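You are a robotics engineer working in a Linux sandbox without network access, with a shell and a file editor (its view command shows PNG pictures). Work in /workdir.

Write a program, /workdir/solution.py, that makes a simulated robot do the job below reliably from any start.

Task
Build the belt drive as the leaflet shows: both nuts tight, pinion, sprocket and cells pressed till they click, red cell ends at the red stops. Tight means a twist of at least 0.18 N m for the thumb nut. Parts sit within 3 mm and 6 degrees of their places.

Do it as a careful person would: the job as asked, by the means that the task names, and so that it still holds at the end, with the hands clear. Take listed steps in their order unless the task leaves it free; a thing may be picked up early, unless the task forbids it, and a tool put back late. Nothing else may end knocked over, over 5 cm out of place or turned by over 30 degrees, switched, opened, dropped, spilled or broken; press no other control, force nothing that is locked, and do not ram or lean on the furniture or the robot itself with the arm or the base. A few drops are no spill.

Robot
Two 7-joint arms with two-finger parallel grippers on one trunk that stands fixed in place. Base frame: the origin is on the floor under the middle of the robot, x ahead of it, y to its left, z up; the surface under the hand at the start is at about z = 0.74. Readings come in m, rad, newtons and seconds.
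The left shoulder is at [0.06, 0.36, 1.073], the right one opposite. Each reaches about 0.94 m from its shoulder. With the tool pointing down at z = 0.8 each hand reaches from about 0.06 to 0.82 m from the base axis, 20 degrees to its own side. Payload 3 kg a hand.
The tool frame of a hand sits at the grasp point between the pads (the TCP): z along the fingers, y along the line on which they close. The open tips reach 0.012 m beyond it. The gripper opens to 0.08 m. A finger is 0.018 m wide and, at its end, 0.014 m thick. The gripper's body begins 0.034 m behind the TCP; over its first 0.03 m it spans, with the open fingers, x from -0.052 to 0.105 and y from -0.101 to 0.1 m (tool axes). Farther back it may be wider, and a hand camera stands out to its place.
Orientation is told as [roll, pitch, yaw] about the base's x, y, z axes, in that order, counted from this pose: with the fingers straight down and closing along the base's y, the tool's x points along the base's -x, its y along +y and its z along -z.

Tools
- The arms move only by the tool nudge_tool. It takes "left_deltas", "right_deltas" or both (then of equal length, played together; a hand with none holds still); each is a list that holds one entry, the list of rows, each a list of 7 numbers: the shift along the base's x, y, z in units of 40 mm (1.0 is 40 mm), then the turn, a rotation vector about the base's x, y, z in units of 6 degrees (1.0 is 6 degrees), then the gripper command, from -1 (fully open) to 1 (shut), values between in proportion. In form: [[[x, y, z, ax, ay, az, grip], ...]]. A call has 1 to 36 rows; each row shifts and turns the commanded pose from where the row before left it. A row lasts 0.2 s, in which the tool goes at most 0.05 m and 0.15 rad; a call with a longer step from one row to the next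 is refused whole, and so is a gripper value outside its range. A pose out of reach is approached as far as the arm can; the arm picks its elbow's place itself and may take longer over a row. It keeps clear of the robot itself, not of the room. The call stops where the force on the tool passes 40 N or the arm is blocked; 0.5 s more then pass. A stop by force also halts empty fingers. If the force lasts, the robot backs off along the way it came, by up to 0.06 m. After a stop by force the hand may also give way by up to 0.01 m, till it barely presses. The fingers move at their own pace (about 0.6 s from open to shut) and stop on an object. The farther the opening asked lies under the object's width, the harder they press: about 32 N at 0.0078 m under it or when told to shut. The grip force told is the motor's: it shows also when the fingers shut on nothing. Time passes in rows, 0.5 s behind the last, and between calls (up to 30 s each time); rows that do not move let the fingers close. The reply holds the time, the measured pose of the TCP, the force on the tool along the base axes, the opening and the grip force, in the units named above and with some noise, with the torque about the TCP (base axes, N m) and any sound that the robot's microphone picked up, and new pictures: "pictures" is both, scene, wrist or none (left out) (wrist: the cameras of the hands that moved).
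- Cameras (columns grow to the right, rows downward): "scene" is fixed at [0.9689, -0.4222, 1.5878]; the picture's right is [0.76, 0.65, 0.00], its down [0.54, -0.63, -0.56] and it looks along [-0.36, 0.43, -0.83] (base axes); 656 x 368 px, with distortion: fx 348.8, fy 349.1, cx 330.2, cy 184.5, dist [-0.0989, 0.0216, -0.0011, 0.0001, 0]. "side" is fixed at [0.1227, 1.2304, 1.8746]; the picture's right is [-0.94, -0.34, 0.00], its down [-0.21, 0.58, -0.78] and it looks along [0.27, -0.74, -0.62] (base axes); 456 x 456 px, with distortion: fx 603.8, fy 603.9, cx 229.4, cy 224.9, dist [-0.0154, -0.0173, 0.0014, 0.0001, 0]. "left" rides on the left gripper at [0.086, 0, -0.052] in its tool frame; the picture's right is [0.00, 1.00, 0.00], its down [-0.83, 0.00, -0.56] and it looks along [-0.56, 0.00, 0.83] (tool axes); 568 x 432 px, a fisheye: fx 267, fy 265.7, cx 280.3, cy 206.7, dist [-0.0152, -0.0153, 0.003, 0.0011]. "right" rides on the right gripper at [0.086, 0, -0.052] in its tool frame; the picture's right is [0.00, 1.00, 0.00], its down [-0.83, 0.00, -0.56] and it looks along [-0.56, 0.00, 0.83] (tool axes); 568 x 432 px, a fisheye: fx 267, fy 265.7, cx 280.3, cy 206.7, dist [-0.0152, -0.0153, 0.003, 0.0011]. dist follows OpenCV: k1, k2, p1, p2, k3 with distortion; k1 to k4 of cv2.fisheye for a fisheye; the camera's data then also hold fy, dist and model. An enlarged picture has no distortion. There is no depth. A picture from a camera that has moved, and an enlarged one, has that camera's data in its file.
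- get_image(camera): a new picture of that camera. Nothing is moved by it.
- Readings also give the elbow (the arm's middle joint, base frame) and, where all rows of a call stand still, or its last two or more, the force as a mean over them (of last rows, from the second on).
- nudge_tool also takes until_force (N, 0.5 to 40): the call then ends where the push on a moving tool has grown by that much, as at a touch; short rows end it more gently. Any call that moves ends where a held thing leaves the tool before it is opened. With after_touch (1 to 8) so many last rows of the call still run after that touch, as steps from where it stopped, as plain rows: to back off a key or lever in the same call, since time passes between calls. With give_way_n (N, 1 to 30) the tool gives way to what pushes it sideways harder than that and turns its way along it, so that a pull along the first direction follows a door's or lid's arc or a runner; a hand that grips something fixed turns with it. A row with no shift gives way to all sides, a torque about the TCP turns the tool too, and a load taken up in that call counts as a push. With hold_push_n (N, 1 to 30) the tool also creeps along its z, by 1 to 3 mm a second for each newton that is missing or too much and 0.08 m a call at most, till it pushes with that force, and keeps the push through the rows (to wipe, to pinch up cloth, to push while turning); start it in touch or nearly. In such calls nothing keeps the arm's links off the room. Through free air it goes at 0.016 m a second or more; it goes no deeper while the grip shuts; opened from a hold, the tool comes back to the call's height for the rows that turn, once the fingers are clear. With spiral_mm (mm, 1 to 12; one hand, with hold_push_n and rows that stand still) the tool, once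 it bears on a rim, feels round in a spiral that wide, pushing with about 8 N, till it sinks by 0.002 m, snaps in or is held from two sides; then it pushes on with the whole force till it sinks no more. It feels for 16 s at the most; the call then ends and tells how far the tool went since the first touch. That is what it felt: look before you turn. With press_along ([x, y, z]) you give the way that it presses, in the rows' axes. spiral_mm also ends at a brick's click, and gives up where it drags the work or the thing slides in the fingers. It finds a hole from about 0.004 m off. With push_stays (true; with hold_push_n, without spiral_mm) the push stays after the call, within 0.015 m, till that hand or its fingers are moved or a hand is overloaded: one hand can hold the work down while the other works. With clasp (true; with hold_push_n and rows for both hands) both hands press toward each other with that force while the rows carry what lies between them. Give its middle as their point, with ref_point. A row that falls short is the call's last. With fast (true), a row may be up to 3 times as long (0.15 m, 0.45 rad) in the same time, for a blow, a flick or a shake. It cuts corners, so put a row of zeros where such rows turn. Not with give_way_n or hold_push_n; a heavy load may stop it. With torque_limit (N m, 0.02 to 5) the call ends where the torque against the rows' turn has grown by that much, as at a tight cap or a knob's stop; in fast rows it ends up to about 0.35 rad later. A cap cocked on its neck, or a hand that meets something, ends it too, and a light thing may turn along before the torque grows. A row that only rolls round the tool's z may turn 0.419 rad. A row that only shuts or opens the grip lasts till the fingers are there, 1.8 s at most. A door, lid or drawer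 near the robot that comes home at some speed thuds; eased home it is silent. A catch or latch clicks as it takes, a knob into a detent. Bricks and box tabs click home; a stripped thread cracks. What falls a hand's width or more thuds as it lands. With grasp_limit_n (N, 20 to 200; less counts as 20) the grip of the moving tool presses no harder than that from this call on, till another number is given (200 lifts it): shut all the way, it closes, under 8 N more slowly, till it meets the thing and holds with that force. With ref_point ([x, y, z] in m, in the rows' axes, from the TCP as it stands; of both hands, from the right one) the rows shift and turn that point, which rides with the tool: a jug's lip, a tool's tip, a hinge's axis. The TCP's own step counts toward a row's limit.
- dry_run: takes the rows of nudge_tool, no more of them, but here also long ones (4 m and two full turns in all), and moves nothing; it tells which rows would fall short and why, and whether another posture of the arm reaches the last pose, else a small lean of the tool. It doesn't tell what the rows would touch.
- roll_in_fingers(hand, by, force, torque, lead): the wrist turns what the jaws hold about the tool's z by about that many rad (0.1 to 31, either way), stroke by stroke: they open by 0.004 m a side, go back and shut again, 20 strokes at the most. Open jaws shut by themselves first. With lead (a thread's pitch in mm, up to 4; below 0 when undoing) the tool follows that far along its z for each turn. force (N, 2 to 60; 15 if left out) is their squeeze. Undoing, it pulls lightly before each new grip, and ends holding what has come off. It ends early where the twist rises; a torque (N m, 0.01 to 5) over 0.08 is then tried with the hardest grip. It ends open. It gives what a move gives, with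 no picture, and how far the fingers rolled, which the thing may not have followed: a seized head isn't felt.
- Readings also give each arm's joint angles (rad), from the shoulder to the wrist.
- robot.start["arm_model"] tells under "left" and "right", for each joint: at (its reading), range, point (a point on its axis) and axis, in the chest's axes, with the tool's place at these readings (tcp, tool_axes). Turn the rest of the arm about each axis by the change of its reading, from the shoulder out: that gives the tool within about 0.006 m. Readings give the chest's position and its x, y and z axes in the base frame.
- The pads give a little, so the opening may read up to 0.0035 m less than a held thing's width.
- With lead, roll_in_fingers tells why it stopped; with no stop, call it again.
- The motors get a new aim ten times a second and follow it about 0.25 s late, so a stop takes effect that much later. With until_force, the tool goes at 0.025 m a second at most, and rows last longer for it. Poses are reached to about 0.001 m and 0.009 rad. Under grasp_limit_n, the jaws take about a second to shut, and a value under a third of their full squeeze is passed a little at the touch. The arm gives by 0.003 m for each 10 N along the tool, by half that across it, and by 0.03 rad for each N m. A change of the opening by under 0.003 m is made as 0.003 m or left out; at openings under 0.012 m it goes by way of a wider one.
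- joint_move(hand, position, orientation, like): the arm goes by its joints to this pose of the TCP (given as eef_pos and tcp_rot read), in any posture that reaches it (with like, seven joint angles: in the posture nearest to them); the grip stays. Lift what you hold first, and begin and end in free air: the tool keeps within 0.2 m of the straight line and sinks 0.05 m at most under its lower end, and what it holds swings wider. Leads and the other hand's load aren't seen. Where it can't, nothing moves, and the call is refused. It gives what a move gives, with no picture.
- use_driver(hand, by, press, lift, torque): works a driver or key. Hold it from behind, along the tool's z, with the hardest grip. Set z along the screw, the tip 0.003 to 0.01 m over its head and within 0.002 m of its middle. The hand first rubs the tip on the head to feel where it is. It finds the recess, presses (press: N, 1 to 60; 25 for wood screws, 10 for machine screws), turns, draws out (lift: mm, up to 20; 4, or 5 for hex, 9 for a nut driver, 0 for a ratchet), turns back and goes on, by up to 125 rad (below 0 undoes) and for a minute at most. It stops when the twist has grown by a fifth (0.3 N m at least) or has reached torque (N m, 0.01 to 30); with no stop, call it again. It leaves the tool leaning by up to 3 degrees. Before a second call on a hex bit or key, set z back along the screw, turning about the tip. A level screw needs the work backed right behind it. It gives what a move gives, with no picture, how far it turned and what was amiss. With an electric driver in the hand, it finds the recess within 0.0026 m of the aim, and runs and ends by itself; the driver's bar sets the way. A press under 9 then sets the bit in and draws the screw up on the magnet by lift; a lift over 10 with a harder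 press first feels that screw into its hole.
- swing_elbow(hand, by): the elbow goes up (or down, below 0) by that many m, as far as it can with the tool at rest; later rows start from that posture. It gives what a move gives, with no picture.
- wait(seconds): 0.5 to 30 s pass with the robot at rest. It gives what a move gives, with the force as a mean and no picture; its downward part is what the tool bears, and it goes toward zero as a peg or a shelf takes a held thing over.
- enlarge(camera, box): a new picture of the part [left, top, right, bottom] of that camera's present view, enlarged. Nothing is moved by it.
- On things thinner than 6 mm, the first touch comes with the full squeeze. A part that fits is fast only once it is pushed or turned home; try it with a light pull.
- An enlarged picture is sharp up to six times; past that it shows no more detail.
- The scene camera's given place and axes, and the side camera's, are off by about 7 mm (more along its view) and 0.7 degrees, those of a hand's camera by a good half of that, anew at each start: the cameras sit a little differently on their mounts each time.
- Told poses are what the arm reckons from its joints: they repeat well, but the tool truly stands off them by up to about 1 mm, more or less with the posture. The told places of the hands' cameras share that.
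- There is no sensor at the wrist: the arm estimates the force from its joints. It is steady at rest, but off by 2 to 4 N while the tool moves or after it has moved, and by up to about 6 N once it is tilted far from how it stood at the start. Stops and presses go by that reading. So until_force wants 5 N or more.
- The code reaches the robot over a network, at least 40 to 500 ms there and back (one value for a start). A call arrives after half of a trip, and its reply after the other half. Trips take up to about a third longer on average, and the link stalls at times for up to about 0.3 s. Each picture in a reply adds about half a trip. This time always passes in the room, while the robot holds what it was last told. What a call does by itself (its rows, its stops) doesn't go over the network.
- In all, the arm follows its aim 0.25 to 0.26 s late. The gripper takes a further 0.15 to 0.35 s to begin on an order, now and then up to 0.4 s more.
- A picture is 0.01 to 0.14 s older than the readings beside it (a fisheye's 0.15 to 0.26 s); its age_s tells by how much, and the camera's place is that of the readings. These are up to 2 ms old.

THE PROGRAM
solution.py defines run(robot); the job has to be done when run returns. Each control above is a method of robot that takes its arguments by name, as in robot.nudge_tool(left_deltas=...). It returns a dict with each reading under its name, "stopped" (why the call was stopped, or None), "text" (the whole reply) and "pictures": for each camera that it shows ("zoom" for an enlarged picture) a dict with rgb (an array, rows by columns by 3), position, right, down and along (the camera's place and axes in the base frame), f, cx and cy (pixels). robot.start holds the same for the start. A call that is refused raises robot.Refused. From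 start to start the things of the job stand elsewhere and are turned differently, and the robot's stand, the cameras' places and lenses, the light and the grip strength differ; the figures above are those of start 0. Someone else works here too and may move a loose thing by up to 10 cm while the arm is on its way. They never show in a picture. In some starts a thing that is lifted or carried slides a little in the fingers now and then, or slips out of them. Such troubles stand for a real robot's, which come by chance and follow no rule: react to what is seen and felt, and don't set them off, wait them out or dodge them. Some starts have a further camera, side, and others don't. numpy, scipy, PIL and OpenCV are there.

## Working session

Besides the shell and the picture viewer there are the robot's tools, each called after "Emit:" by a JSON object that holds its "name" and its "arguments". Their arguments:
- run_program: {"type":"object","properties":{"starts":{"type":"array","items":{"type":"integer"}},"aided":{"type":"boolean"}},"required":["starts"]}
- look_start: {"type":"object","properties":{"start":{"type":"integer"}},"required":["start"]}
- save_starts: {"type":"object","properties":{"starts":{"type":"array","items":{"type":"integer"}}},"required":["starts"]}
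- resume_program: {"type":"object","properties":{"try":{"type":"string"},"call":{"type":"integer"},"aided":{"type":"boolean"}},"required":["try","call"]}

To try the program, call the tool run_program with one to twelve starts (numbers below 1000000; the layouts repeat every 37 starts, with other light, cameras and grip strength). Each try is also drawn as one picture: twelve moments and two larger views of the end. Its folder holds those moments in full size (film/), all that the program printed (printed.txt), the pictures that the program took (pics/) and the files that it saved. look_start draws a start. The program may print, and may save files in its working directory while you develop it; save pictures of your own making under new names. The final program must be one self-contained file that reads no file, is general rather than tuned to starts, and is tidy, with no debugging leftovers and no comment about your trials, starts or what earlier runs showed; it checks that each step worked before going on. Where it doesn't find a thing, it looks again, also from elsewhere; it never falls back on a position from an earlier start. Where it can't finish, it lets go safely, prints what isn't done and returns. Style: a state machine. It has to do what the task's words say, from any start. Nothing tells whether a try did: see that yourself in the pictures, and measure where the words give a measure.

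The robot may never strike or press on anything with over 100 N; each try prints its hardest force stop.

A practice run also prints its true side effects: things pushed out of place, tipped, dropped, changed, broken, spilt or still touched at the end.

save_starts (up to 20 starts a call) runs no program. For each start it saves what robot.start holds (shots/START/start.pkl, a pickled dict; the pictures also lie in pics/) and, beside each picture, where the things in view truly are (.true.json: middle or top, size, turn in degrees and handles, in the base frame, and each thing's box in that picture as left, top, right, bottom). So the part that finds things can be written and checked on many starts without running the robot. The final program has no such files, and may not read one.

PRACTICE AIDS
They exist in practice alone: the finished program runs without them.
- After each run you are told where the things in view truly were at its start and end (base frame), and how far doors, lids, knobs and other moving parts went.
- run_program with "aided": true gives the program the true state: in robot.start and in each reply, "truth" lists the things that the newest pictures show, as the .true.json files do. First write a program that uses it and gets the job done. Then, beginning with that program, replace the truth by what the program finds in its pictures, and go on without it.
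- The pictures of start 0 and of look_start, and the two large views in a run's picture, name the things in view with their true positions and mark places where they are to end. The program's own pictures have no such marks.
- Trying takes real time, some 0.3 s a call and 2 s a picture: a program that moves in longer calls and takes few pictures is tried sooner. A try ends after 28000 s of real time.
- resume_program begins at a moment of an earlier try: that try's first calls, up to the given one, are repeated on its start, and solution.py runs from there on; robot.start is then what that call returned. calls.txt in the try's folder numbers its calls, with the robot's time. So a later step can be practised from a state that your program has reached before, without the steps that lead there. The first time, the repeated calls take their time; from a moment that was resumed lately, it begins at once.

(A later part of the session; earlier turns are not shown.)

```bash
cd /workdir; grep -n "" runs/026_start185/spy.txt | sed -n '1,400p' | awk -F: '$1<400' | grep -n "nut" | head -20; echo; awk '/^\[5[0-9][0-9]\]|^\[6[0-9][0-9]\]|^\[7[0-9][0-9]\]|^\[8[0-6][0-9]\]/{p=1} p' runs/026_start185/spy.txt | head -150
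```

```text
193:193:      seen thumb nut 0.05 at (119.9,218.0,5.8) tilt 54.5 moved (9.0,-0.1,10.0)
194:194:The thumb nut is no longer where it was.
202:202:      seen thumb nut 0.89 at (128.4,285.5,-4.2) tilt 0.0 moved (-0.1,0.3,0.1)
218:218:Done: tighten the first nut.
222:222:      seen thumb nut 0.89 at (37.5,180.9,-4.1) tilt 0.0 moved (-0.6,1.0,-0.0)
238:238:The thumb nut is not on its seat.
242:242:      seen thumb nut 0.89 at (24.9,-88.5,68.6) tilt 0.0 moved (0.8,0.2,0.1)
253:253:      missing ['thumb nut']
258:258:The thumb nut is not on its seat.
261:261:      missing ['thumb nut']
269:269:      seen thumb nut 0.90 at (33.5,33.1,75.2) tilt 5.6 moved (0.2,0.2,3.4)
287:287:      missing ['thumb nut']
292:292:The thumb nut is not on its seat.
296:296:      missing ['thumb nut']
304:304:      seen thumb nut 0.87 at (-56.7,-32.8,79.1) tilt 0.0 moved (-0.7,0.7,0.1)
315:315:      missing ['thumb nut']
320:320:The thumb nut is not on its seat.
323:323:      missing ['thumb nut']
331:331:      seen thumb nut 0.88 at (4.2,43.2,76.9) tilt 0.0 moved (0.5,0.1,0.6)
340:340:      missing ['thumb nut']

[510] release t975
[512] verify t979
      seated? 0.78 (0.2,-0.6,1.2) rot(0.0,0.0,-0.0)
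Done: put the yellow gear on.
[519] choose_part t990
      plan right cost 1.5 lean 10 skew 0 tilt 7 st 413
[519] inspect t990
      seen blue gear 0.78 at (-139.4,-225.5,1.3) tilt 13.1 moved (0.9,1.2,-0.4)
      plan right cost 0.6 lean 10 skew 0 tilt 8 st 412
[525] pick_up t1001
[531] aim t1015
      in hand 0.76 (0.1,0.2,0.1) rot(-0.1,3.6,-0.0)
      seat (0.7,0.1,0.0) rot(0.0,0.0,-0.0)
[541] insert t1029
[549] release t1044
[551] verify t1048
      seated? 0.77 (-0.2,0.1,0.1) rot(0.0,0.0,-0.0)
Done: put the blue gear on.
[558] choose_part t1059
      plan right cost 7.8 lean 40 skew 0 tilt 40 st 669
[558] inspect t1059
      seen bridge 0.95 at (122.3,0.1,1.0) tilt 0.0 moved (0.4,1.6,-0.6)
      plan right cost 7.9 lean 40 skew 0 tilt 40 st 678
[564] pick_up t1072
[573] aim t1094
      in hand 0.94 (-0.2,-0.2,0.2) rot(0.0,0.2,-0.1)
      seat (-0.0,0.4,0.0) rot(0.0,0.0,0.1)
[583] insert t1108
[594] release t1126
[596] verify t1130
      seated? 0.89 (0.8,0.7,-0.1) rot(0.0,0.0,-0.2)
Done: put the bridge on.
[603] choose_part t1145
      plan left cost 1.0 lean 0 skew 0 tilt 2 st 627
      plan left cost 1.0 lean 0 skew 0 tilt 3 st 561
[603] inspect t1145
      seen thumb nut 0.05 at (119.9,218.0,5.8) tilt 54.5 moved (9.0,-0.1,10.0)
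The thumb nut is no longer where it was.
[610] search_for_part t1160
[610] look_near_by t1160
      missing []
[616] choose_part t1170
      plan left cost 1.0 lean 0 skew 0 tilt 3 st 561
      plan left cost 1.0 lean 0 skew 0 tilt 2 st 641
[616] inspect t1170
      seen thumb nut 0.89 at (128.4,285.5,-4.2) tilt 0.0 moved (-0.1,0.3,0.1)
      plan left cost 0.0 lean 0 skew 0 tilt 0 st 647
[622] pick_up t1182
[628] aim t1194
      in hand 0.92 (-0.2,0.2,-0.2) rot(0.0,0.2,0.0)
      seat (0.1,-0.3,0.0) rot(0.0,0.0,-0.1)
[638] insert t1208
      touch, off by (0.1,0.5,1.0)
[649] tighten t1225
      roll (683.7,130.2,844.0) fingers rolled: 14.992 [('(684.0,131.0,833.0)', -28.0, 0)]
      roll (682.8,130.6,841.2) fingers rolled: 14.992 [('(683.0,131.0,831.0)', -169.0, 0)]
      roll (683.4,131.0,839.9) fingers rolled: 10.472 rose to the torque asked for [('(684.0,132.0,829.0)', 88.0, 0)]
      roll (682.9,131.6,839.3) fingers rolled: 2.007 [('(684.0,132.0,829.0)', 85.0, 0)]
      roll (682.8,131.8,839.2) fingers rolled: 0.035 rose to the torque asked for [('(684.0,132.0,829.0)', 85.0, 0)]
[667] verify t1437
      seated? 0.91 (-0.5,0.9,0.3) rot(0.0,0.0,-0.1)
Done: tighten the first nut.
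[674] choose_part t1448
      plan left cost 1.0 lean 0 skew 0 tilt 3 st 561
[674] inspect t1448
      seen thumb nut 0.89 at (37.5,180.9,-4.1) tilt 0.0 moved (-0.6,1.0,-0.0)
      plan left cost 0.0 lean 0 skew 0 tilt 0 st 571
[680] pick_up t1461
[685] aim t1472
      in hand 0.94 (-0.3,0.2,-0.4) rot(-0.1,-0.0,0.0)
      seat (-0.4,1.4,0.0) rot(0.0,0.0,0.1)
[695] insert t1485
[705] tighten t1502
      roll (683.0,-45.1,844.8) fingers rolled: 14.992 [('(684.0,-44.0,833.0)', -155.0, 0), ('(684.0,132.0,829.0)', 85.0, 0)]
      roll (682.2,-44.7,840.5) fingers rolled: 14.992 [('(683.0,-45.0,831.0)', 65.0, 0), ('(684.0,131.0,829.0)', 85.0, 0)]
      roll (681.8,-45.7,840.7) fingers rolled: 14.992 [('(683.0,-46.0,829.0)', -36.0, 0), ('(685.0,130.0,829.0)', 85.0, 0)]
      roll (682.2,-46.4,840.8) fingers rolled: 11.467 rose to the torque asked for [('(683.0,-46.0,829.0)', -40.0, 0), ('(685.0,130.0,829.0)', 85.0, 0)]
      roll (681.5,-46.1,838.7) fingers rolled: 2.007 [('(682.0,-46.0,829.0)', -42.0, 0), ('(685.0,130.0,829.0)', 85.0, 0)]
      roll (681.6,-46.0,838.8) fingers rolled: 0.035 rose to the torque asked for [('(682.0,-46.0,829.0)', -42.0, 0), ('(685.0,130.0,829.0)', 85.0, 0)]
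[726] verify t1788
      seated? 0.86 (-1.5,-2.1,0.3) rot(0.0,0.0,-0.0)
The thumb nut is not on its seat.
[733] choose_part t1799
      plan right cost 1.0 lean 0 skew 0 tilt 0 st 609
[733] inspect t1799
      seen thumb nut 0.89 at (24.9,-88.5,68.6) tilt 0.0 moved (0.8,0.2,0.1)
      plan right cost 0.0 lean 0 skew 0 tilt 0 st 610
[740] pick_up t1814
      touch, off by (0.0,-0.1,-11.9)
[750] aim t1831
      in hand 0.63 (-7.2,0.1,10.7) rot(0.8,-4.2,0.0)
[763] set_down t1847
Trouble in 'set_down': the right arm was stopped: stopped in row 6 (right hand): the held thing left the tool; the commanded pose is now the measured one.
[764] recover t1851
[766] search_for_part t1854
[766] look_near_by t1854
      missing ['thumb nut']
[772] choose_part t1862
[772] search_for_part t1862
[772] verify t1862
      seated? 0.07 (0.3,-0.6,0.2) rot(0.0,0.0,0.0)
The thumb nut is not on its seat.
[779] search_for_part t1880
[779] look_all_over t1880
      missing ['thumb nut']
[809] choose_part t1945
[809] search_for_part t1945
[809] look_on_top t1945
      on top: missing []
[823] choose_part t1985
      plan left cost 1.0 lean 0 skew 0 tilt 5 st 588
[823] inspect t1985
      seen thumb nut 0.90 at (33.5,33.1,75.2) tilt 5.6 moved (0.2,0.2,3.4)
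      plan left cost 0.0 lean 0 skew 0 tilt 6 st 585
[830] pick_up t2008
      touch, off by (0.2,0.0,-11.7)
[837] aim t2022
Trouble in 'aim': the left arm was stopped: stopped in row 4 (left hand): the force on the tool passed its limit at 66 N (the readings are from after the stop); the commanded pose is now the measured one.
[845] recover t2033
[846] aim t2035
Trouble in 'aim': the left arm was stopped: stopped in row 4 (left hand): the force on the tool passed its limit at 48 N (the readings are from after the stop); the commanded pose is now the measured one.
[852] recover t2043
[853] aim t2045
Trouble in 'aim': the left arm was stopped: stopped in row 4 (left hand): the force on the tool passed its limit at 58 N (the readings are from after the stop); the commanded pose is now the measured one.
[859] recover t2053
[860] set_down t2055
Trouble in 'set_down': the left arm was stopped: stopped in row 9 (left hand): the held thing left the tool; the commanded pose is now the measured one.
[861] recover t2058
[863] search_for_part t2061
[863] look_near_by t2061
      missing ['thumb nut']
[869] choose_part t2069
[869] search_for_part t2069
[869] verify t2069
      seated? 0.04 (1.0,1.1,-0.6) rot(0.0,0.0,-0.0)
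The thumb nut is not on its seat.
[876] search_for_part t2085
[876] look_all_over t2085
      straighten left (-0.1,0.3,-0.1,1.8,0.0,1.0,-0.2)
      missing ['thumb nut']
[906] choose_part t2148
[906] search_for_part t2148
[906] look_on_top t2148
      on top: missing []
[920] choose_part t2188
      plan right cost 0.0 lean 0 skew 0 tilt 3 st 557
[920] inspect t2188
      seen thumb nut 0.87 at (-56.7,-32.8,79.1) tilt 0.0 moved (-0.7,0.7,0.1)
      plan right cost 0.0 lean 0 skew 0 tilt 0 st 567
[926] pick_up t2202
```

```bash
cd /workdir; cat src/70_job.py
```

```text
# --------------------------------------------------------------------- the state machine

# Places of the left hand, as x and y from what it looks at, height, pitch and yaw in degrees.
SURVEY = [(-200, 200, 960, 0, 0), (-80, 340, 960, 0, 0), (60, 320, 950, 12, 0), (70, 150, 950, 12, 0), (-90, 100, 970, 0, 0)]
CALIBRATION = [(-90, 100, 970, 0, 0), (20, 60, 900, 0, -75), (-10, 0, 880, -20, 0), (20, 0, 920, 22, 0), (20, -60, 900, 0, 75)]
SECOND_SURVEY = [(-280, 60, 930, 0, 0), (-200, 330, 930, 0, 30), (20, 380, 930, 0, -40), (110, 230, 900, 25, 0),
                 (90, 40, 910, 25, 0), (-20, 60, 920, 0, -70), (-40, 0, 900, -15, 0)]
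NEAR_BY = [(-40, 0, 930, 0, 0), (30, 80, 900, 12, 0), (30, -80, 900, 12, 0)]
OVER_THE_DRIVE = [(-30, 70, 920, 0, 0), (40, 40, 920, 15, 0), (20, 30, 920, 0, -70)]
MOST_ATTEMPTS = 20
NUT_PITCH, TIGHT_TWIST = 1.0, 0.19


class Job:
    """Each state is a method that gives the next one."""

    def __init__(self, robot):
        self.link = Link(robot)
        self.arms = [Arm(self.link, name) for name in ("left", "right")]
        self.bench = self.pilot = None
        self.steps = list(STEPS)
        self.start_step()

    def start_step(self):
        self.attempts, self.searches, self.spoiled = 0, 0, []
        self.plan, self.last_seen, self.clicks_before = Plan(), None, self.link.clicks
        self.was_level, self.seat, self.target, self.lift = True, None, None, 0.0
        self.inserted, self.turned, self.tight, self.second_tries = False, 0.0, False, 0

    @property
    def step(self):
        return self.steps[0]

    @property
    def arm(self):
        return self.plan.arm

    @property
    def clicked(self):
        return self.link.clicks > self.clicks_before

    def run(self, state):
        while state:
            try:
                state = state()
            except Trouble as trouble:
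                print(f"Trouble in '{state.__name__}': {trouble}.")
                state = None if state == self.finish else self.again(self.recover)

    def again(self, state):
        """Counts a further attempt at the present step."""
        self.attempts += 1
        return state if self.attempts <= MOST_ATTEMPTS else self.finish

    # Finding things

    def find_plate(self):
        for place in ((560, 170, 1020), (620, 230, 1100), (470, 200, 1080)):
            views = []
            for arm in self.arms:
                arm.move(vantage(arm, (0, 0), *place, 0, 0))
                views.append(arm.look())
            plate = rough_plate(views)
            if plate is not None:
                self.bench = Bench(plate)
                self.pilot = Pilot(self.arms, self.bench)
                return self.survey
        print("The work board is not to be seen.")
        return self.finish

    def survey(self):
        """Calibrates both cameras on the plate, and finds the furniture and the parts."""
        bench, plates, views = self.bench, [], {}
        for arm in self.arms:
            origin = bench.plate[:3, 3]
            views[arm] = self.pilot.views_round(arm, origin, SURVEY)
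            vantages = [arm.within_reach(vantage(arm, origin, *place)) for place in CALIBRATION]
            fit = calibrate(arm.camera, bench.plate, self.pilot.close_views(arm, vantages, Thing(PLATE, bench.plate).points))
            bench.plate = fit.pose
            bench.learn_colour(arm.camera, views[arm])
            plates.append(fit.pose)
        difference = inverse(plates[0]) @ plates[1]
        if np.linalg.norm(difference[:3, 3]) > 4:
            raise Trouble("the two cameras disagree about the plate")
        bench.plate = plates[0] @ pose(difference[:3, 3] / 2, turn(rotation_vector(difference[:3, :3]) / 2))
        bench.find_furniture([view for arm in self.arms for view in views[arm][1:3]])
        bench.find_parts([view for arm in self.arms for view in views[arm]])
        bench.surveyed = True
        return self.choose_part

    def search_for_part(self):
        """Takes the next of the ways to look for a missing part."""
        ways = [self.look_near_by, self.look_on_seat, *[self.look_all_over, self.look_on_top] * 2, self.look_all_over]
        self.searches += 1
        if self.searches > len(ways):
            print(f"The {self.step.kind.name} is not to be found.")
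            return self.finish
        return ways[self.searches - 1]

    def look_near_by(self):
        if self.last_seen is not None:
            self.bench.find_parts(self.pilot.views_round(self.arm, self.last_seen, NEAR_BY), on_plate=True)
        return self.choose_part

    def look_on_seat(self):
        return self.search_for_part if self.seat is None else self.verify

    def look_all_over(self):
        bench, places = self.bench, SURVEY if self.searches == 5 else SECOND_SURVEY
        views = [view for arm in self.arms for view in self.pilot.views_round(arm, bench.plate[:3, 3], places)]
        bench.parts = [part for part in bench.parts if part.fitted]
        bench.find_parts(views, on_plate=True)
        return self.choose_part

    def look_on_top(self):
        views = [view for arm in self.arms for view in self.pilot.views_round(arm, self.bench.plate[:3, 3], OVER_THE_DRIVE)]
        self.bench.find_on_top(self.step.kind, views)
        return self.choose_part

    def lose(self, part):
        self.last_seen = part.middle
        if part in self.bench.parts:
            self.bench.parts.remove(part)
        return self.search_for_part

    # Picking up

    def choose_part(self):
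        if not self.steps:
            return self.finish
        parts = [part for part in self.bench.parts if part.kind is self.step.kind and not part.fitted]
        if not parts:
            return self.search_for_part
        plans = [plan_pick(self.arms, self.bench, part, self.step, self.spoiled) for part in parts]
        self.plan = min(plans, key=lambda plan: plan.cost)
        if self.plan.arm is None:
            self.plan.arm = min(self.arms, key=lambda arm: np.linalg.norm(arm.shoulder - self.plan.part.middle))
        return self.inspect

    def inspect(self):
        """Measures the part from just above its grasp, and plans anew."""
        arm, part, earlier = self.arm, self.plan.part, self.plan
        arm.asked_opening = FULL_OPENING
        pairs = self.pilot.crossed_vantages(arm, part)
        if earlier.pick is not None:
            pairs = self.pilot.parallel_vantages(arm, backed_off(earlier.pick, 30)) + pairs
        sighting = self.bench.find_again(part, self.pilot.clearest_views(arm, pairs, part))
        if not convincing(part.kind, sighting):
            print(f"The {part.kind.name} is no longer where it was.")
            self.bench.refuted.append(part)
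            return self.lose(part)
        self.bench.put_down(part, sighting.pose)
        self.searches, self.inserted = 0, False
        plan = plan_pick([arm], self.bench, part, self.step, self.spoiled)
        if plan.cost > earlier.cost + 4:
            return self.again(self.choose_part)
        if plan.cost > PUSHING_COST + 5:
            plan = min(plan, plan_push(self.arms, self.bench, part, self.step, self.spoiled), key=lambda plan: plan.cost)
        if plan.arm is None:
            print(f"There seems to be no way to take the {part.kind.name}.")
            return self.again(self.lose(part))
        self.plan = plan
        if plan.push is not None:
            return self.push_out
        return self.pick_up if earlier.pick is None or near(plan.pick, earlier.pick, 30, 30 * DEG) else self.again(self.inspect)

    def push_out(self):
        """Pushes a cramped part to where the fingers have room round it."""
        arm, part, start = self.arm, self.plan.part, self.plan.pick
        self.spoiled.append(pushing_frame(part, self.plan.push))
        arm.set_fingers(max(1, self.plan.grasp.width))
        if not self.pilot.approach(arm, shifted(start, 8 * Z), start):
            arm.feel_towards(shifted(start, self.plan.push), pace=3)
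        part.pose = shifted(part.pose, (arm.pose[:3, 3] - start[:3, 3]) * (0.8, 0.8, 0))
        arm.move(shifted(arm.pose, 6 * Z - 3 * unit(self.plan.push)), pace=5)
        return self.again(self.lose(part))

    def pick_up(self):
        arm, part, grasp, pick = self.arm, self.plan.part, self.plan.grasp, self.plan.pick
        arm.set_fingers(grasp.opening)
        touched = self.pilot.approach(arm, backed_off(pick), pick)
        if touched and arm.miss(pick) > 3:
            raise Trouble(f"the hand touched something on its way to the {part.kind.name}")
        if not touched and arm.miss(pick) > 0.8:
            arm.feel_towards(pick)
        arm.set_fingers(0)
        if not grasp.fits(arm.opening):
            raise Trouble(f"the fingers closed to {arm.opening:.1f} mm on the {part.kind.name}")
        miss = (inverse(arm.pose) @ pick)[:3, 3] * (1, 0, 1)
        if not arm.lift(12):
            raise Trouble(f"the {part.kind.name} does not lift")
        self.bench.parts.remove(part)
        arm.load = Part(part.shape, shifted(inverse(grasp.tool), miss), part.kind)
        self.was_level = not grasp.skew and min(abs(abs(part.pose[2, 2]) - level) for level in (0, 1)) < 1e-6
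        return self.aim

    def held_grasp(self):
        """The grasp as it now is."""
        grasp, load = self.plan.grasp, self.arm.load
        if not grasp.fits(self.arm.opening):
            raise Trouble(f"the {load.kind.name} has left the fingers")
        lean = angle_between(load.pose[:3, 2], -Z) / DEG if math.isfinite(grasp.lean) else math.inf
        return Grasp(inverse(load.pose), grasp.width, lean)

    def set_down(self):
        """Puts the part on a free spot, to take it anew."""
        arm, grasp, relief = self.arm, self.held_grasp(), self.bench.relief()
        spots = free_spots(arm, self.bench, relief)
        for slant in (0, 15, -15, 35, -35):
            choice = choose_stage(arm, relief, arm.load.kind, spots, grasp, slant * DEG)
            if choice.tool is not None:
                break
        else:
            raise Trouble(f"there is no way to set the {arm.load.kind.name} down")
        if not self.pilot.approach(arm, shifted(choice.tool, 6 * Z)):
            arm.feel_towards(shifted(choice.tool, (choice.lift - 1) * Z), pace=1.5)
        part = Part(arm.load.shape, arm.pose @ arm.load.pose, arm.load.kind)
        self.let_go()
        part.pose = turned_about(part.middle, swing(part.pose[:3, 2], level_axis(part.pose))) @ part.pose
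        part.pose = shifted(part.pose, (self.bench.floor(part.middle) - part.points[:, 2].min()) * Z)
        self.bench.parts.append(part)
        return self.again(self.choose_part)

    def let_go(self):
        """Opens the fingers a little and backs off."""
        arm = self.arm
        arm.load = None
        arm.set_fingers(max(arm.opening, self.plan.grasp.width + SPARE_OPENING))
        arm.move(backed_off(arm.pose), pace=8)

    # Fitting

    def aim(self):
        """Measures the part in the hand, and its seat from just above it."""
        arm, step, bench, load = self.arm, self.step, self.bench, self.arm.load
        seat = bench.plate @ step.seat
        choice = choose_seat(arm, self.bench.relief(), step, seat, self.held_grasp())
        if choice.tool is None:
            return self.set_down
        self.seat, self.target = seat, choice.tool
        around = apply(seat, step.kind.shape.points)
        around = np.vstack([around + offset for offset in (step.guide * Z, 25 * X, -25 * X, 25 * Y, -25 * Y)])
        views, close_ups = [], []
        for place in self.pilot.parallel_vantages(arm, shifted(choice.tool, (step.guide - step.rest + 12) * Z))[0]:
            views += self.pilot.close_views(arm, [place], around)
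            close_ups.append(arm.look_closely(apply(arm.pose, load.points), border=8))
        load.pose = find_in_hand(load.kind, load.pose, close_ups, self.was_level).pose
        choice = choose_seat(arm, self.bench.relief(), step, seat, self.held_grasp())
        if choice.tool is None:
            return self.set_down
        self.seat = bench.measure_seat(step, views)
        self.target, self.lift = self.seat @ inverse(seat) @ choice.tool, choice.lift
        return self.insert

    def insert(self):
        """Threads the part on, feeling round for the way in if it stops short."""
        arm, step = self.arm, self.step
        entry, goal = shifted(self.target, (step.guide - step.rest + 4) * Z), shifted(self.target, self.lift * Z)
        self.clicks_before = self.link.clicks
        if not self.pilot.approach(arm, entry):
            arm.move(entry, tolerance=0.3, pace=5)
            threaded = shifted(entry, -min(9, entry[2, 3] - goal[2, 3]) * Z)
            if not arm.feel_towards(threaded, pace=1.2):
                arm.feel_towards(shifted(goal, -0.7 * Z), pace=3)
        self.held_grasp()
        if arm.pose[2, 3] > goal[2, 3] + 2.5:
            arm.push_down(10, spiral_mm=3)
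        if arm.pose[2, 3] > goal[2, 3] + 4 and not self.clicked and arm.lift(entry[2, 3] - arm.pose[2, 3] + 3):
            raise Trouble(f"the {step.kind.name} does not go on")
        self.inserted = True
        return self.tighten if step.kind is NUT else self.release

    def release(self):
        if self.step.carrier and not self.clicked:
            self.arm.push_down(20)
        self.let_go()
        return self.press if self.step.clicks and not self.clicked else self.verify

    def press(self):
        """Presses the part home with the fingertips."""
        arm, part = self.arm, Thing(self.step.kind.shape, shifted(self.seat, self.step.rest * Z))
        top = np.array([*part.middle[:2], part.points[:, 2].max()])
        tools = pose(top + (12 - self.step.rest) * Z, self.bench.plate[:3, :3]) @ SPINS @ pose(rotation=POINTING_DOWN)
        if self.step.kind is CELL:
            tools = tools[::len(tools) // 2]
        choice = choose(arm, self.bench.relief(), tools, Grasp(None, 0, 0))
        if choice.tool is None:
            raise Trouble(f"there is no way to press the {self.step.kind.name}")
        touch = shifted(choice.tool, self.step.rest * Z)
        self.pilot.travel(arm, self.pilot.hover(arm, shifted(arm.pose, 15 * Z)))
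        arm.set_fingers(4)
        self.pilot.approach(arm, shifted(touch, 12 * Z), shifted(touch, 2 * Z))
        for force in (20, 28):
            if not self.clicked:
                arm.push_down(force)
        arm.move(shifted(arm.pose, 20 * Z), pace=8)
        return self.verify

    def tighten(self):
        """Runs the nut down its stud, turns it on as hard as the pads can, and tries its twist."""
        arm, home = self.arm, shifted(self.target, -(self.step.rest + 1) * Z)
        for _ in range(4):
            turned, stop = arm.roll(15, NUT_PITCH, torque=0.27)
            self.turned += turned
            left = max(0, self.step.rest - self.turned / math.tau * NUT_PITCH)
            arm.move(pose(home[:3, 3] + left * Z, swing(arm.pose[:3, 2], home[:3, 2]) @ arm.pose[:3, :3]), tolerance=0.8, pace=5)
            if stop:
                break
        if "nothing" not in stop:
            arm.roll(2, NUT_PITCH, torque=0.4, force=60)
            self.tight = "torque asked for" in arm.roll(1, NUT_PITCH, torque=TIGHT_TWIST, force=60)[1]
        self.let_go()
        return self.verify

    def regrip(self):
        """Goes back to a nut that is on its stud but not yet tight."""
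        self.arm.set_fingers(NUT.width + SPARE_OPENING)
        if self.pilot.approach(self.arm, shifted(self.target, 20 * Z), self.target):
            raise Trouble("the hand touched something on its way to the nut")
        return self.tighten

    def verify(self):
        """Checks in pictures that the part sits on its seat."""
        arm, step = self.arm, self.step
        self.pilot.travel(arm, self.pilot.hover(arm, shifted(arm.pose, 12 * Z)))
        arm.asked_opening = FULL_OPENING
        part = Part(step.kind.shape, self.bench.plate @ step.seat, step.kind)
        views = self.pilot.clearest_views(arm, self.pilot.crossed_vantages(arm, part), part)
        sighting = self.bench.find_on_seat(step, self.seat, views)
        miss = apply(sighting.pose, part.shape.middle) - apply(self.seat, part.shape.middle)
        seen = confirming(step.kind, sighting) if self.inserted else convincing(step.kind, sighting)
        in_line = seen and math.hypot(*miss[:2]) < 2.5 and angle_between(sighting.pose[:3, 2], self.seat[:3, 2]) < 5 * DEG
        loose = not self.tight if step.kind is NUT else step.clicks and not self.clicked
        if in_line and (loose and self.second_tries < 3 or step.kind is NUT and miss[2] > 2.5):
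            self.second_tries += 1
            return self.again(self.regrip if step.kind is NUT else self.press)
        if in_line and miss[2] < 2.5:
            print(f"{'Done, but not felt to be fast' if loose else 'Done'}: {step.title}.")
            part.fitted = True
            self.bench.parts.append(part)
            self.steps.pop(0)
            self.start_step()
            return self.choose_part
        print(f"The {step.kind.name} is not on its seat.")
        if not convincing(step.kind, sighting):
            return self.again(self.lose(part))
        self.bench.put_down(part, sighting.pose)
        return self.again(self.choose_part)

    # When things go wrong

    def recover(self):
        """Gets the hand clear, and goes on with what it holds or else looks for the part."""
        if self.bench is None or not self.bench.surveyed:
            self.park_both()
            return self.find_plate
        arm = self.arm
        if arm is None:
            return self.choose_part
        if arm.load and self.plan.grasp.fits(arm.opening):
            if arm.lift(self.pilot.hover(arm, shifted(arm.pose, 10 * Z))[2, 3] - arm.pose[2, 3]):
                return self.aim if self.attempts % 3 else self.set_down
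            if self.seat is not None:
                self.let_go()
                return self.verify
        if arm.load:
            lost = Thing(arm.load.shape, arm.pose @ arm.load.pose)
            self.let_go()
            return self.lose(lost)
        if self.plan.pick is not None:
            self.spoiled.append(self.plan.pick)
            self.let_go()
        self.pilot.park(arm)
        return self.choose_part

    def finish(self):
        """Lets go of anything still held, takes the hands away, and tells what is left undone."""
        for step in self.steps:
            print(f"Not done: {step.title}.")
        if self.arm and self.arm.load:
            with contextlib.suppress(Trouble):
                self.set_down()
        if self.arm and self.arm.load:
            self.arm.feel_towards(shifted(self.arm.pose, (self.bench.table - self.arm.pose[2, 3]) * Z))
            self.let_go()
        self.park_both()
        return None

    def park_both(self):
        for arm in self.arms if self.pilot else ():
            with contextlib.suppress(Trouble):
                self.pilot.park(arm)


def run(robot):
    job = Job(robot)
    job.run(job.find_plate)
```

```bash
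cd /workdir; cat src/55_bench.py src/50_arm.py
```

```text
# ---------------------------------------------------------------------------- the bench

KIT = [BRIDGE, *GEARS.values(), SPROCKET, MOTOR, CELL, CELL, NUT, NUT, *BUSHES.values(), PINION]
PLATE_HEIGHT = 740 - TABLE_Z


def least_score(kind):
    """Steel mirrors what is round it, so less is asked of the motor's looks."""
    return 0.42 if kind is MOTOR else 0.5


def convincing(kind, sighting):
    return sighting.score > least_score(kind)


def confirming(kind, sighting):
    """Less is asked of a part that was just put there, and least of a white one on the white plate."""
    return sighting.score > (0.18 if kind.colour == "white" else 0.3)


def nearest_views(views, point, others, count=3):
    """The pictures that show a point and its surroundings best."""
    around = point + 15 * np.array([Z, Z + X, Z - X, Z + Y, Z - Y])
    return sorted(views, key=lambda view: -view.sees(around, others).mean() ** 2 * view.pixels_per_mm(point))[:count]


def rough_plate(views):
    """Where the plate stands, judged by the work board under it."""
    steps = np.arange(-650, 650, Overview.SPACING)
    patches = Overview(views, grid(steps + 700, steps, [PLATE_HEIGHT + BOARD_Z])).patches("board")
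    for patch in patches[:1]:
        middle, sides, angle = cv2.minAreaRect(patch[:, :2].astype(np.float32))
        yaw = wrapped(2 * (angle + 90 * (sides[0] > sides[1])) * DEG) / 2
        if np.allclose(sorted(sides), (np.ptp(BOARD_X), np.ptp(BOARD_Y)), atol=45):
            return pose((*middle, PLATE_HEIGHT), turn(Z * yaw)) @ pose((-np.mean(BOARD_X), 0, 0))
    return None


def calibrate(camera, plate, views):
    """Learns from close pictures of the plate how a camera really sits; gives the plate's fit."""
    shifts = grid(ticks(-30, 30, 3), ticks(-30, 30, 3), [0]).reshape(-1, 3)
    plate = best_places(PLATE, [plate @ pose(rotation=turn(Z * yaw * DEG)) for yaw in (-3, 0, 3)], shifts, views, ())[0]
    for _ in range(4):
        fit = fit_edges(PLATE, plate, views, (10, 10, 0, 0, 0, 0.05), (8, 8, 6, 4, 3, 2, 1, 0.7, 0.7),
                        mount_doubt=(4, 4, 4, 0.01, 0.01, 0.01), spacing=3)
        camera.mount, plate = camera.mount @ fit.correction, fit.pose
        if np.linalg.norm(fit.correction[:3, 3]) < 0.2:
            break
    return fit


class Bench:
    """What is known of the work place."""

    def __init__(self, plate):
        self.plate, self.furniture, self.parts, self.surveyed = plate, [], [], False
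        self.refuted = []

    @property
    def table(self):
        return self.plate[2, 3] + TABLE_Z

    def screens(self, but=None):
        """The things that may hide a part."""
        parts = [part for part in self.parts if part is not but]
        return [Thing(PLATE, self.plate), Thing(BOARD, self.plate), *self.furniture, *parts]

    def relief(self, but=None):
        return Relief(self.screens(but) + [Thing(shape, self.plate) for shape in FITTINGS], self.table)

    def put_down(self, part, place):
        """Notes a part's place, set onto what lies close under it."""
        part.pose = place
        lowest = part.points[part.points[:, 2] < part.points[:, 2].min() + 1]
        gaps = self.relief(but=part).gaps(np.array([pose(point) for point in lowest]), np.zeros((1, 3)), 1)
        part.pose = shifted(place, -min(gaps[abs(gaps) < 4.5], default=0.0) * Z)
        if part not in self.parts:
            self.parts.append(part)

    def floor(self, points):
        """The height of the table, the board or the plate under some points."""
        local = apply(inverse(self.plate), points)[..., :2]
        level = np.full(local.shape[:-1], float(TABLE_Z))
        for slab in (BOARD.solids[0], PLATE.solids[0]):
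            low, high = slab.bounds
            level[((local > low[:2] + 1) & (local < high[:2] - 1)).all(-1)] = high[2]
        return level + self.plate[2, 3]

    def open_side(self, point):
        """The level direction from a point that leads toward the plate and away from the nearest furniture."""
        way = unit((self.plate[:3, 3] - point) * (1, 1, 0))
        if self.furniture:
            offsets = (point - np.vstack([thing.points for thing in self.furniture])) * (1, 1, 0)
            way += unit(offsets[np.linalg.norm(offsets, axis=1).argmin()])
        return unit(way)

    def learn_colour(self, camera, views):
        points = apply(self.plate, grid(ticks(*BOARD_X, 15), ticks(*BOARD_Y, 15), [BOARD_Z]).reshape(-1, 3))
        colours = [sample(view.rgb, view.project(points)[None])[0][view.sees(points, self.screens())] for view in views]
        camera.board_colour = np.median(np.vstack(colours), axis=0)

    def find_furniture(self, views):
        """Finds the leaflet behind the board and the basket beside it, if they are there."""
        shifts = grid(ticks(-20, 20, 5), ticks(-30, 30, 6), [0]).reshape(-1, 3)
        leaning = [turn(Z * yaw * DEG) @ turn(Y * LEAFLET_LEAN) for yaw in range(-15, 16, 6)]
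        leaflets = [pose((x, y, LEAFLET_Z), lean) for x in (190, 230, 270) for y in range(-300, 301, 60)
                    for lean in leaning]
        baskets = [pose((x, side * y, TABLE_Z)) for x in range(-120, 201, 40) for y in (490, 550) for side in (-1, 1)]
        for shape, whole, places in ((LEAFLET, LEAFLET, leaflets), (BASKET_RIM, BASKET, baskets)):
            place = best_places(shape, [self.plate @ place for place in places], shifts, views, ())[0]
            for _ in range(4):
                starts = [shifted(turned_about(apply(place, shape.middle), turn(Z * yaw * DEG)) @ place, nudge * Y)
                          for yaw, nudge in itertools.product((0, -2, 2), (0, -7, 7))]
                fits = [fit_edges(shape, start, views, (8, 8, 0, 0, 0, 0.05), (6, 4, 2, 1), spacing=10) for start in starts]
                place = max(fits, key=lambda fit: fit.support).pose
            if looks(shape, place, np.zeros((1, 3)), views, ())[0] > 0.2:
                self.furniture.append(Thing(whole, place))

    def implausibility(self, kind, place, shifts=np.zeros((1, 3))):
        """What speaks against a place: that the part sinks into the floor, or stands on its head."""
        points = apply(place, kind.shape.points)
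        lowest = points[np.argsort(points[:, 2])[::len(points) // 24][:8]] + shifts[:, None]
        sunk = (self.floor(lowest) - lowest[..., 2]).max(1)
        on_its_head = place[2, 2] < -0.6 and kind is not CELL and not kind.reversible
        return 0.03 * np.maximum(sunk - 2.5, 0) + 0.08 * on_its_head

    def search(self, kind, spot, views, but=None, radius=9):
        """Looks for a part that rests, in any attitude, on or round a spot."""
        others, steps = self.screens(but), ticks(-radius, radius, 3)
        shifts = grid(steps, steps, (-9, -4.5, 0, 8)).reshape(-1, 3)
        places = [resting(kind, attitude, spot) for attitude in attitudes(kind)]
        starts = best_places(kind.shape, places, shifts, views, others, lambda p: self.implausibility(kind, p, shifts))
        sightings = [settle(kind, start, views, others) for start in starts[:3]]
        for sighting in sightings:
            sighting.score -= self.implausibility(kind, sighting.pose)[0]
        return max(sightings, key=lambda sighting: sighting.score)

    def find_again(self, part, views):
        """Looks closely for a part at and round its last known place."""
        others = self.screens(but=part)
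        kept = settle(part.kind, part.pose, views, others)
        if kept.score < 0.8:
            spot = apply(part.pose, part.kind.badge.middle)
            spot[2] = max(self.floor(spot), part.points[:, 2].min() - 4)
            found = self.search(part.kind, spot, views, but=part)
            kept = found if found.score > kept.score + 0.02 else kept
        return levelled(part.kind, settle(part.kind, kept.pose, views, others, 1.5), views, others)

    def measure_seat(self, step, views):
        """Where a step's seat is for the arm that took these pictures, in its present posture."""
        fit = fit_edges(PLATE, self.plate, views, (1.5, 1.5, 0, 0, 0, 0.006), (3, 2, 1, 0.7, 0.7), self.parts)
        plate = fit.pose if fit.support > 0.25 else self.plate
        seat = plate @ step.seat
        for carrier in [part for part in self.parts if part.kind is step.carrier]:
            start = plate @ inverse(self.plate) @ carrier.pose
            fit = fit_edges(carrier.shape, start, views, (0.5, 0.5, 0, 0, 0, 0), (1.5, 1, 0.6), self.screens(but=carrier))
            seat = shifted(seat, fit.pose[:3, 3] - start[:3, 3])
        return seat

    def find_on_seat(self, step, seat, views):
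        """Looks for a part on its seat, or caught above it."""
        kind, others = step.kind, self.screens()
        seated = settle(kind, seat, views, others, 1.5, may_lean=False)
        above = best_places(kind.shape, [shifted(seat, z * Z) for z in ticks(0, step.guide + 2, 3)], np.zeros((1, 3)),
                            views, others)
        caught = max((settle(kind, start, views, others, 3.0) for start in above[:2]), key=lambda found: found.score)
        return caught if caught.score > seated.score + 0.06 else seated

    def free_floor(self, points):
        """Which points of the floor lie neither under the furniture nor at a known part."""
        free = np.ones(points.shape[:-1], bool)
        for thing in self.furniture + self.parts:
            hull = cv2.convexHull(thing.points[:, :2].astype(np.float32))[:, 0]
            normals = unit(np.roll(hull, -1, 0) - hull)[:, ::-1] * (1, -1)
            free &= (points[..., :2] @ normals.T - (hull * normals).sum(1)).max(-1) > (0 if thing in self.furniture else 4)
        return free

    def missing(self):
        kinds = list(KIT)
        for part in self.parts:
            kinds.remove(part.kind)
        return kinds

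    def best_sighting(self, kind, patches, views, level=0.0):
        """The best sighting of a part among patches of its colour, at some level above the floor."""
        best = Sighting(None, 0.0)
        for patch in patches[:12]:
            if best.score < 0.78 and kind.may_cover(len(patch) * Overview.SPACING ** 2):
                spot = np.array([*patch.mean(0)[:2], self.floor(patch.mean(0)) + level])
                radius = np.clip(np.ptp(patch, axis=0).max() / 2 - kind.badge.reach + 6, 9, 18)
                sighting = self.search(kind, spot, nearest_views(views, spot, self.screens()), radius=radius)
                middle = apply(sighting.pose, kind.shape.middle)
                sighting.score -= 0.15 * (not level and not self.free_floor(apply(sighting.pose, kind.badge.middle[None])).all())
                if any(part.kind is kind and np.linalg.norm(middle - part.middle) < 15 for part in self.refuted):
                    sighting.score = min(sighting.score, least_score(kind) + 0.01)
                if all(np.linalg.norm(middle - part.middle) > 9 for part in self.parts):
                    best = max(best, sighting, key=lambda found: found.score)
        return best

    def find_parts(self, views, on_plate=False):
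        """Looks in the pictures for all parts whose place is not known, the large and plain ones first."""
        steps = np.arange(-480, 480, Overview.SPACING)
        floor = apply(self.plate, grid(steps[abs(steps) < 340], steps, [0]))
        floor[..., 2] = self.floor(floor)
        overview = Overview(views, floor, (5, 13, 24, 31), self.screens())
        allowed = on_plate | (overview.floor[..., 2] < self.plate[2, 3] - 1)
        for kind in self.missing():
            best = self.best_sighting(kind, overview.patches(kind.colour, allowed & self.free_floor(overview.floor)), views)
            if convincing(kind, best):
                self.put_down(Part(kind.shape, best.pose, kind), best.pose)

    def find_on_top(self, kind, views):
        """Looks for a part that has fallen onto the drive."""
        sightings, steps = [], np.arange(-124, 125, Overview.SPACING)
        for level in (1, 15, 30, 45, 60):
            overview = Overview(views, apply(self.plate, grid(steps, steps, [level])), (5, 13), self.screens())
            sightings.append(self.best_sighting(kind, overview.patches(kind.colour), views, level))
        best = max(sightings, key=lambda found: found.score)
        if convincing(kind, best):
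            self.put_down(Part(kind.shape, best.pose, kind), best.pose)


# ---------------------------------------------------------------------------- the robot

POINTING_DOWN = np.diag([-1.0, 1.0, -1.0])
FULL_OPENING = 80


class Trouble(Exception):
    """Something did not go as planned."""


class OutOfReach(Trouble):
    """The arm's joints did not let it get to a pose."""


def attitude_of(tilt, yaw):
    """The tool's rotation when it is yawed about the vertical and then tilted."""
    return turn(tilt) @ turn(Z * yaw) @ POINTING_DOWN


def wrapped(angle):
    return (angle + math.pi) % math.tau - math.pi


class Link:
    """The line to the robot; it keeps the latest readings and counts the clicks that are heard."""

    def __init__(self, robot):
        self.robot, self.readings, self.clicks = robot, dict(robot.start), 0

    def call(self, control, **arguments):
        try:
            reply = getattr(self.robot, control)(**arguments)
        except self.robot.Refused as refusal:
            raise Trouble(f"{control} was refused: {refusal}") from refusal
        self.readings.update(reply)
        self.clicks += any(line.startswith("heard:") and "snap" in line for line in reply["text"].splitlines())
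        return reply


class Arm:
    """One arm with its gripper and hand camera."""
    UPPER_ARM, FOREARM, WRIST_OFFSET, WRIST_HEIGHT = 326.6, 392.8, 88, 207
    LONGEST_STRETCH = 713
    HOME_JOINTS = [0.0, 0.3, 0.0, 1.8, 0.0, 1.1, 0.0]

    def __init__(self, link, name):
        self.link, self.name, self.side = link, name, 1 if name == "left" else -1
        model = link.readings["arm_model"][name]
        self.shoulder = 1000 * np.add(link.readings["chest position"], model["point"][1])
        self.roll_middle, self.roll_reach = np.mean(model["range"][6]), np.ptp(model["range"][6]) / 2
        self.asked_opening, self.load = FULL_OPENING, None
        self.picture = link.call("get_image", camera=name)["pictures"][name]
        axes = np.transpose([self.picture[axis] for axis in ("right", "down", "along")])
        told = pose(1000 * np.asarray(self.picture["position"]), Rotation.from_matrix(axes).as_matrix())
        self.camera = Camera(inverse(self.pose) @ told, guess_board_colour(self.picture))

    def reading(self, what):
        return np.asarray(self.link.readings[f"{self.name}_{what}"], float)

    @property
    def pose(self):
        rotation = Rotation.from_euler("xyz", self.reading("tcp_rot")).as_matrix() @ POINTING_DOWN
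        return pose(1000 * self.reading("eef_pos"), rotation)

    @property
    def opening(self):
        return 1000 * float(self.reading("width"))

    @property
    def twist(self):
        """How far the upper arm is wound about itself."""
        return abs(self.reading("joint angles")[[0, 2]]).max()

    def view(self, picture=None):
        return View(picture or self.picture, self.camera, self.pose, self.opening, self.load)

    def view_from(self, tool):
        """The camera's field of view as it would be at another pose."""
        return View(self.picture, self.camera, tool, self.asked_opening, self.load)

    def look(self):
        return self.view(self.link.call("get_image", camera=self.name)["pictures"][self.name])

    def look_closely(self, points, border=10):
        """An enlarged picture of some points and a border round them, once the arm has come to rest."""
        self.link.call("wait", seconds=0.5)
        wide = self.view()
        pixels, border = wide.project(points), border * wide.pixels_per_mm(np.mean(points, axis=0))
        half = min(max(np.ptp(pixels, axis=0).max() / 2 + border, 48), 200)
        middle = np.clip((pixels.min(0) + pixels.max(0)) / 2, half, wide.size - half)
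        box = [*(middle - half), *(middle + half)]
        return self.view(self.link.call("enlarge", camera=self.name, box=[float(x) for x in box])["pictures"]["zoom"])

    def posture(self, tools):
        """For tool poses, with the elbow up: the arm's stretch, the wrist's bend and its roll from mid-range."""
        x, y, z = (tools[..., :3, axis] for axis in range(3))
        top = tools[..., :3, 3] - self.WRIST_HEIGHT * z - self.shoulder
        outward = unit(top * (1, 1, 0))
        for _ in range(3):
            wrist = top - self.WRIST_OFFSET * outward
            stretch, line = np.linalg.norm(wrist, axis=-1, keepdims=True), unit(wrist)
            cosine = (self.FOREARM ** 2 + stretch ** 2 - self.UPPER_ARM ** 2) / (2 * self.FOREARM * stretch)
            droop = np.arccos(np.clip(cosine, -1, 1)) + 12 * DEG
            forearm = line * np.cos(droop) + unit(line * line[..., 2:] - Z) * np.sin(droop)
            along = (forearm * z).sum(-1, keepdims=True)
            outward = unit(forearm - along * z)
        roll = self.side * np.arctan2(-(outward * y).sum(-1), -(outward * x).sum(-1))
        return stretch[..., 0], np.arccos(along[..., 0]), wrapped(roll - self.roll_middle)

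    def strain(self, tools):
        """How awkward tool poses are for the arm; infinite where it cannot take them."""
        stretch, bend, roll = self.posture(tools)
        tilt = np.arccos(np.clip(-tools[..., 2, 2], -1, 1))
        excesses = ((stretch - 670) / 40, (stretch - 700) / 8, (abs(roll) - 90 * DEG) / (70 * DEG), (25 * DEG - bend) / (15 * DEG))
        possible = (stretch < self.LONGEST_STRETCH) & (abs(roll) < self.roll_reach - 10 * DEG) & (tilt < 63 * DEG)
        return np.where(possible, (tilt / (30 * DEG)) ** 2 + sum(np.maximum(e, 0) ** 2 for e in excesses), np.inf)

    def within_reach(self, tool):
        """The pose, drawn toward the shoulder as far as need be."""
        while self.posture(tool)[0] > self.LONGEST_STRETCH - 5:
            tool = shifted(tool, 5 * unit((self.shoulder - tool[:3, 3]) * (1, 1, 0)))
        return tool

    def tilt_and_yaw(self, tool, roll):
        """A pose's tilt, and its yaw counted on in the way that the wrist's roll allows."""
        tilt = swing(-Z, tool[:3, 2])
        level = tilt.T @ tool[:3, :3] @ POINTING_DOWN
        dx, dy, _ = tool[:3, 3] - self.shoulder
        guess = math.atan2(dy, dx) + self.side * roll
        return rotation_vector(tilt), guess + wrapped(math.atan2(level[1, 0], level[0, 0]) - guess)

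    def turn_to(self, tool):
        """How far the wrist has to roll to get to a pose."""
        return abs(self.roll_middle + self.posture(tool)[2] - self.reading("joint angles")[6])

    def route(self, goals, pace=40.0):
        """Poses, one for each row, along straight lines through the goals, easing off at each."""
        poses = [self.pose]
        tilt, yaw = self.tilt_and_yaw(poses[0], self.reading("joint angles")[6])
        for goal in goals:
            start = poses[-1]
            new_tilt, new_yaw = self.tilt_and_yaw(goal, self.roll_middle + self.posture(goal)[2])
            if abs(wrapped(new_yaw - yaw)) < 0.2:
                new_yaw = yaw + wrapped(new_yaw - yaw)
            shift = goal[:3, 3] - start[:3, 3]
            size = max(np.linalg.norm(shift) / pace, (np.linalg.norm(new_tilt - tilt) + abs(new_yaw - yaw)) / 0.14)
            count = math.ceil(size + min(2.0, 6 * size) + 1e-6)
            speeds = np.minimum(np.minimum(np.arange(count) + 1, count - np.arange(count)), 3)
            for share in np.cumsum(speeds) / speeds.sum():
                attitude = attitude_of(tilt + share * (new_tilt - tilt), yaw + share * (new_yaw - yaw))
                poses.append(pose(start[:3, 3] + share * shift, attitude))
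            tilt, yaw = new_tilt, new_yaw
        return poses

    def rows(self, poses):
        grip = 1 - 2 * self.asked_opening / FULL_OPENING
        return [[*map(float, (b[:3, 3] - a[:3, 3]) / 40), *map(float, rotation_vector(b[:3, :3] @ a[:3, :3].T) / (6 * DEG)),
                 float(grip)] for a, b in itertools.pairwise(poses)]

    def nudge(self, poses, **options):
        """Moves the tool along the poses; gives the last reply."""
        rows = self.rows(poses)
        for first in range(0, len(rows), 36):
            reply = self.link.call("nudge_tool", **{f"{self.name}_deltas": [rows[first:first + 36]]}, **options)
            if reply["stopped"]:
                break
        return reply

    def miss(self, goal):
        """How far the tool is off a pose, a turn counting by what it does 60 mm away."""
        error = inverse(goal) @ self.pose
        return np.linalg.norm(error[:3, 3]) + 60 * np.linalg.norm(rotation_vector(error[:3, :3]))

    def move(self, *goals, tolerance=2.0, pace=40.0):
        """Moves through free air, and corrects the last pose till it is met."""
        for _ in range(4):
            reply = self.nudge(self.route(goals, pace))
            if reply["stopped"]:
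                raise Trouble(f"the {self.name} arm was stopped: {reply['stopped']}")
            if self.miss(goals[-1]) < tolerance:
                return
            goals = goals[-1:]
        if self.miss(goals[-1]) > 3 * tolerance + 2:
            raise OutOfReach(f"the {self.name} arm did not reach its goal")

    def straighten(self, position):
        """Takes the arm into its plainest posture at a position near by, if it can."""
        with contextlib.suppress(Trouble):
            self.link.call("joint_move", hand=self.name, position=[float(x) for x in position / 1000],
                           orientation=[0.0, 0.0, 0.0], like=self.HOME_JOINTS)

    def feel_towards(self, *goals, pace=5.0):
        """Moves slowly; tells whether something was touched on the way."""
        return bool(self.nudge(self.route(goals, pace), until_force=7)["stopped"])

    def lift(self, height):
        """Rises slowly; tells whether nothing held the hand back."""
        return not (self.feel_towards(shifted(self.pose, height * Z)) and self.feel_towards(shifted(self.pose, 4 * Z)))

    def push_down(self, force, *goals, **options):
        """Presses downward, at rest or on the way to some goals."""
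        poses = [self.pose] * 5 + (self.route(goals, pace=3) if goals else [self.pose])
        return self.nudge(poses, hold_push_n=force, press_along=[0, 0, -1], **options)

    def roll(self, angle, pitch, **options):
        """Screws down what is between the fingers, and leaves them open; gives the angle and why it stopped, if it did."""
        text = self.link.call("roll_in_fingers", hand=self.name, by=angle, lead=pitch, **options)["text"]
        self.load, self.asked_opening = None, self.opening
        stop = re.search(r"^stopped: (.*)", text, re.MULTILINE)
        return float(re.search(r"fingers rolled: (-?[\d.]+)", text)[1]), stop[1] if stop else ""

    def set_fingers(self, opening):
        self.asked_opening = min(opening, FULL_OPENING)
        self.nudge([self.pose] * 2)
```

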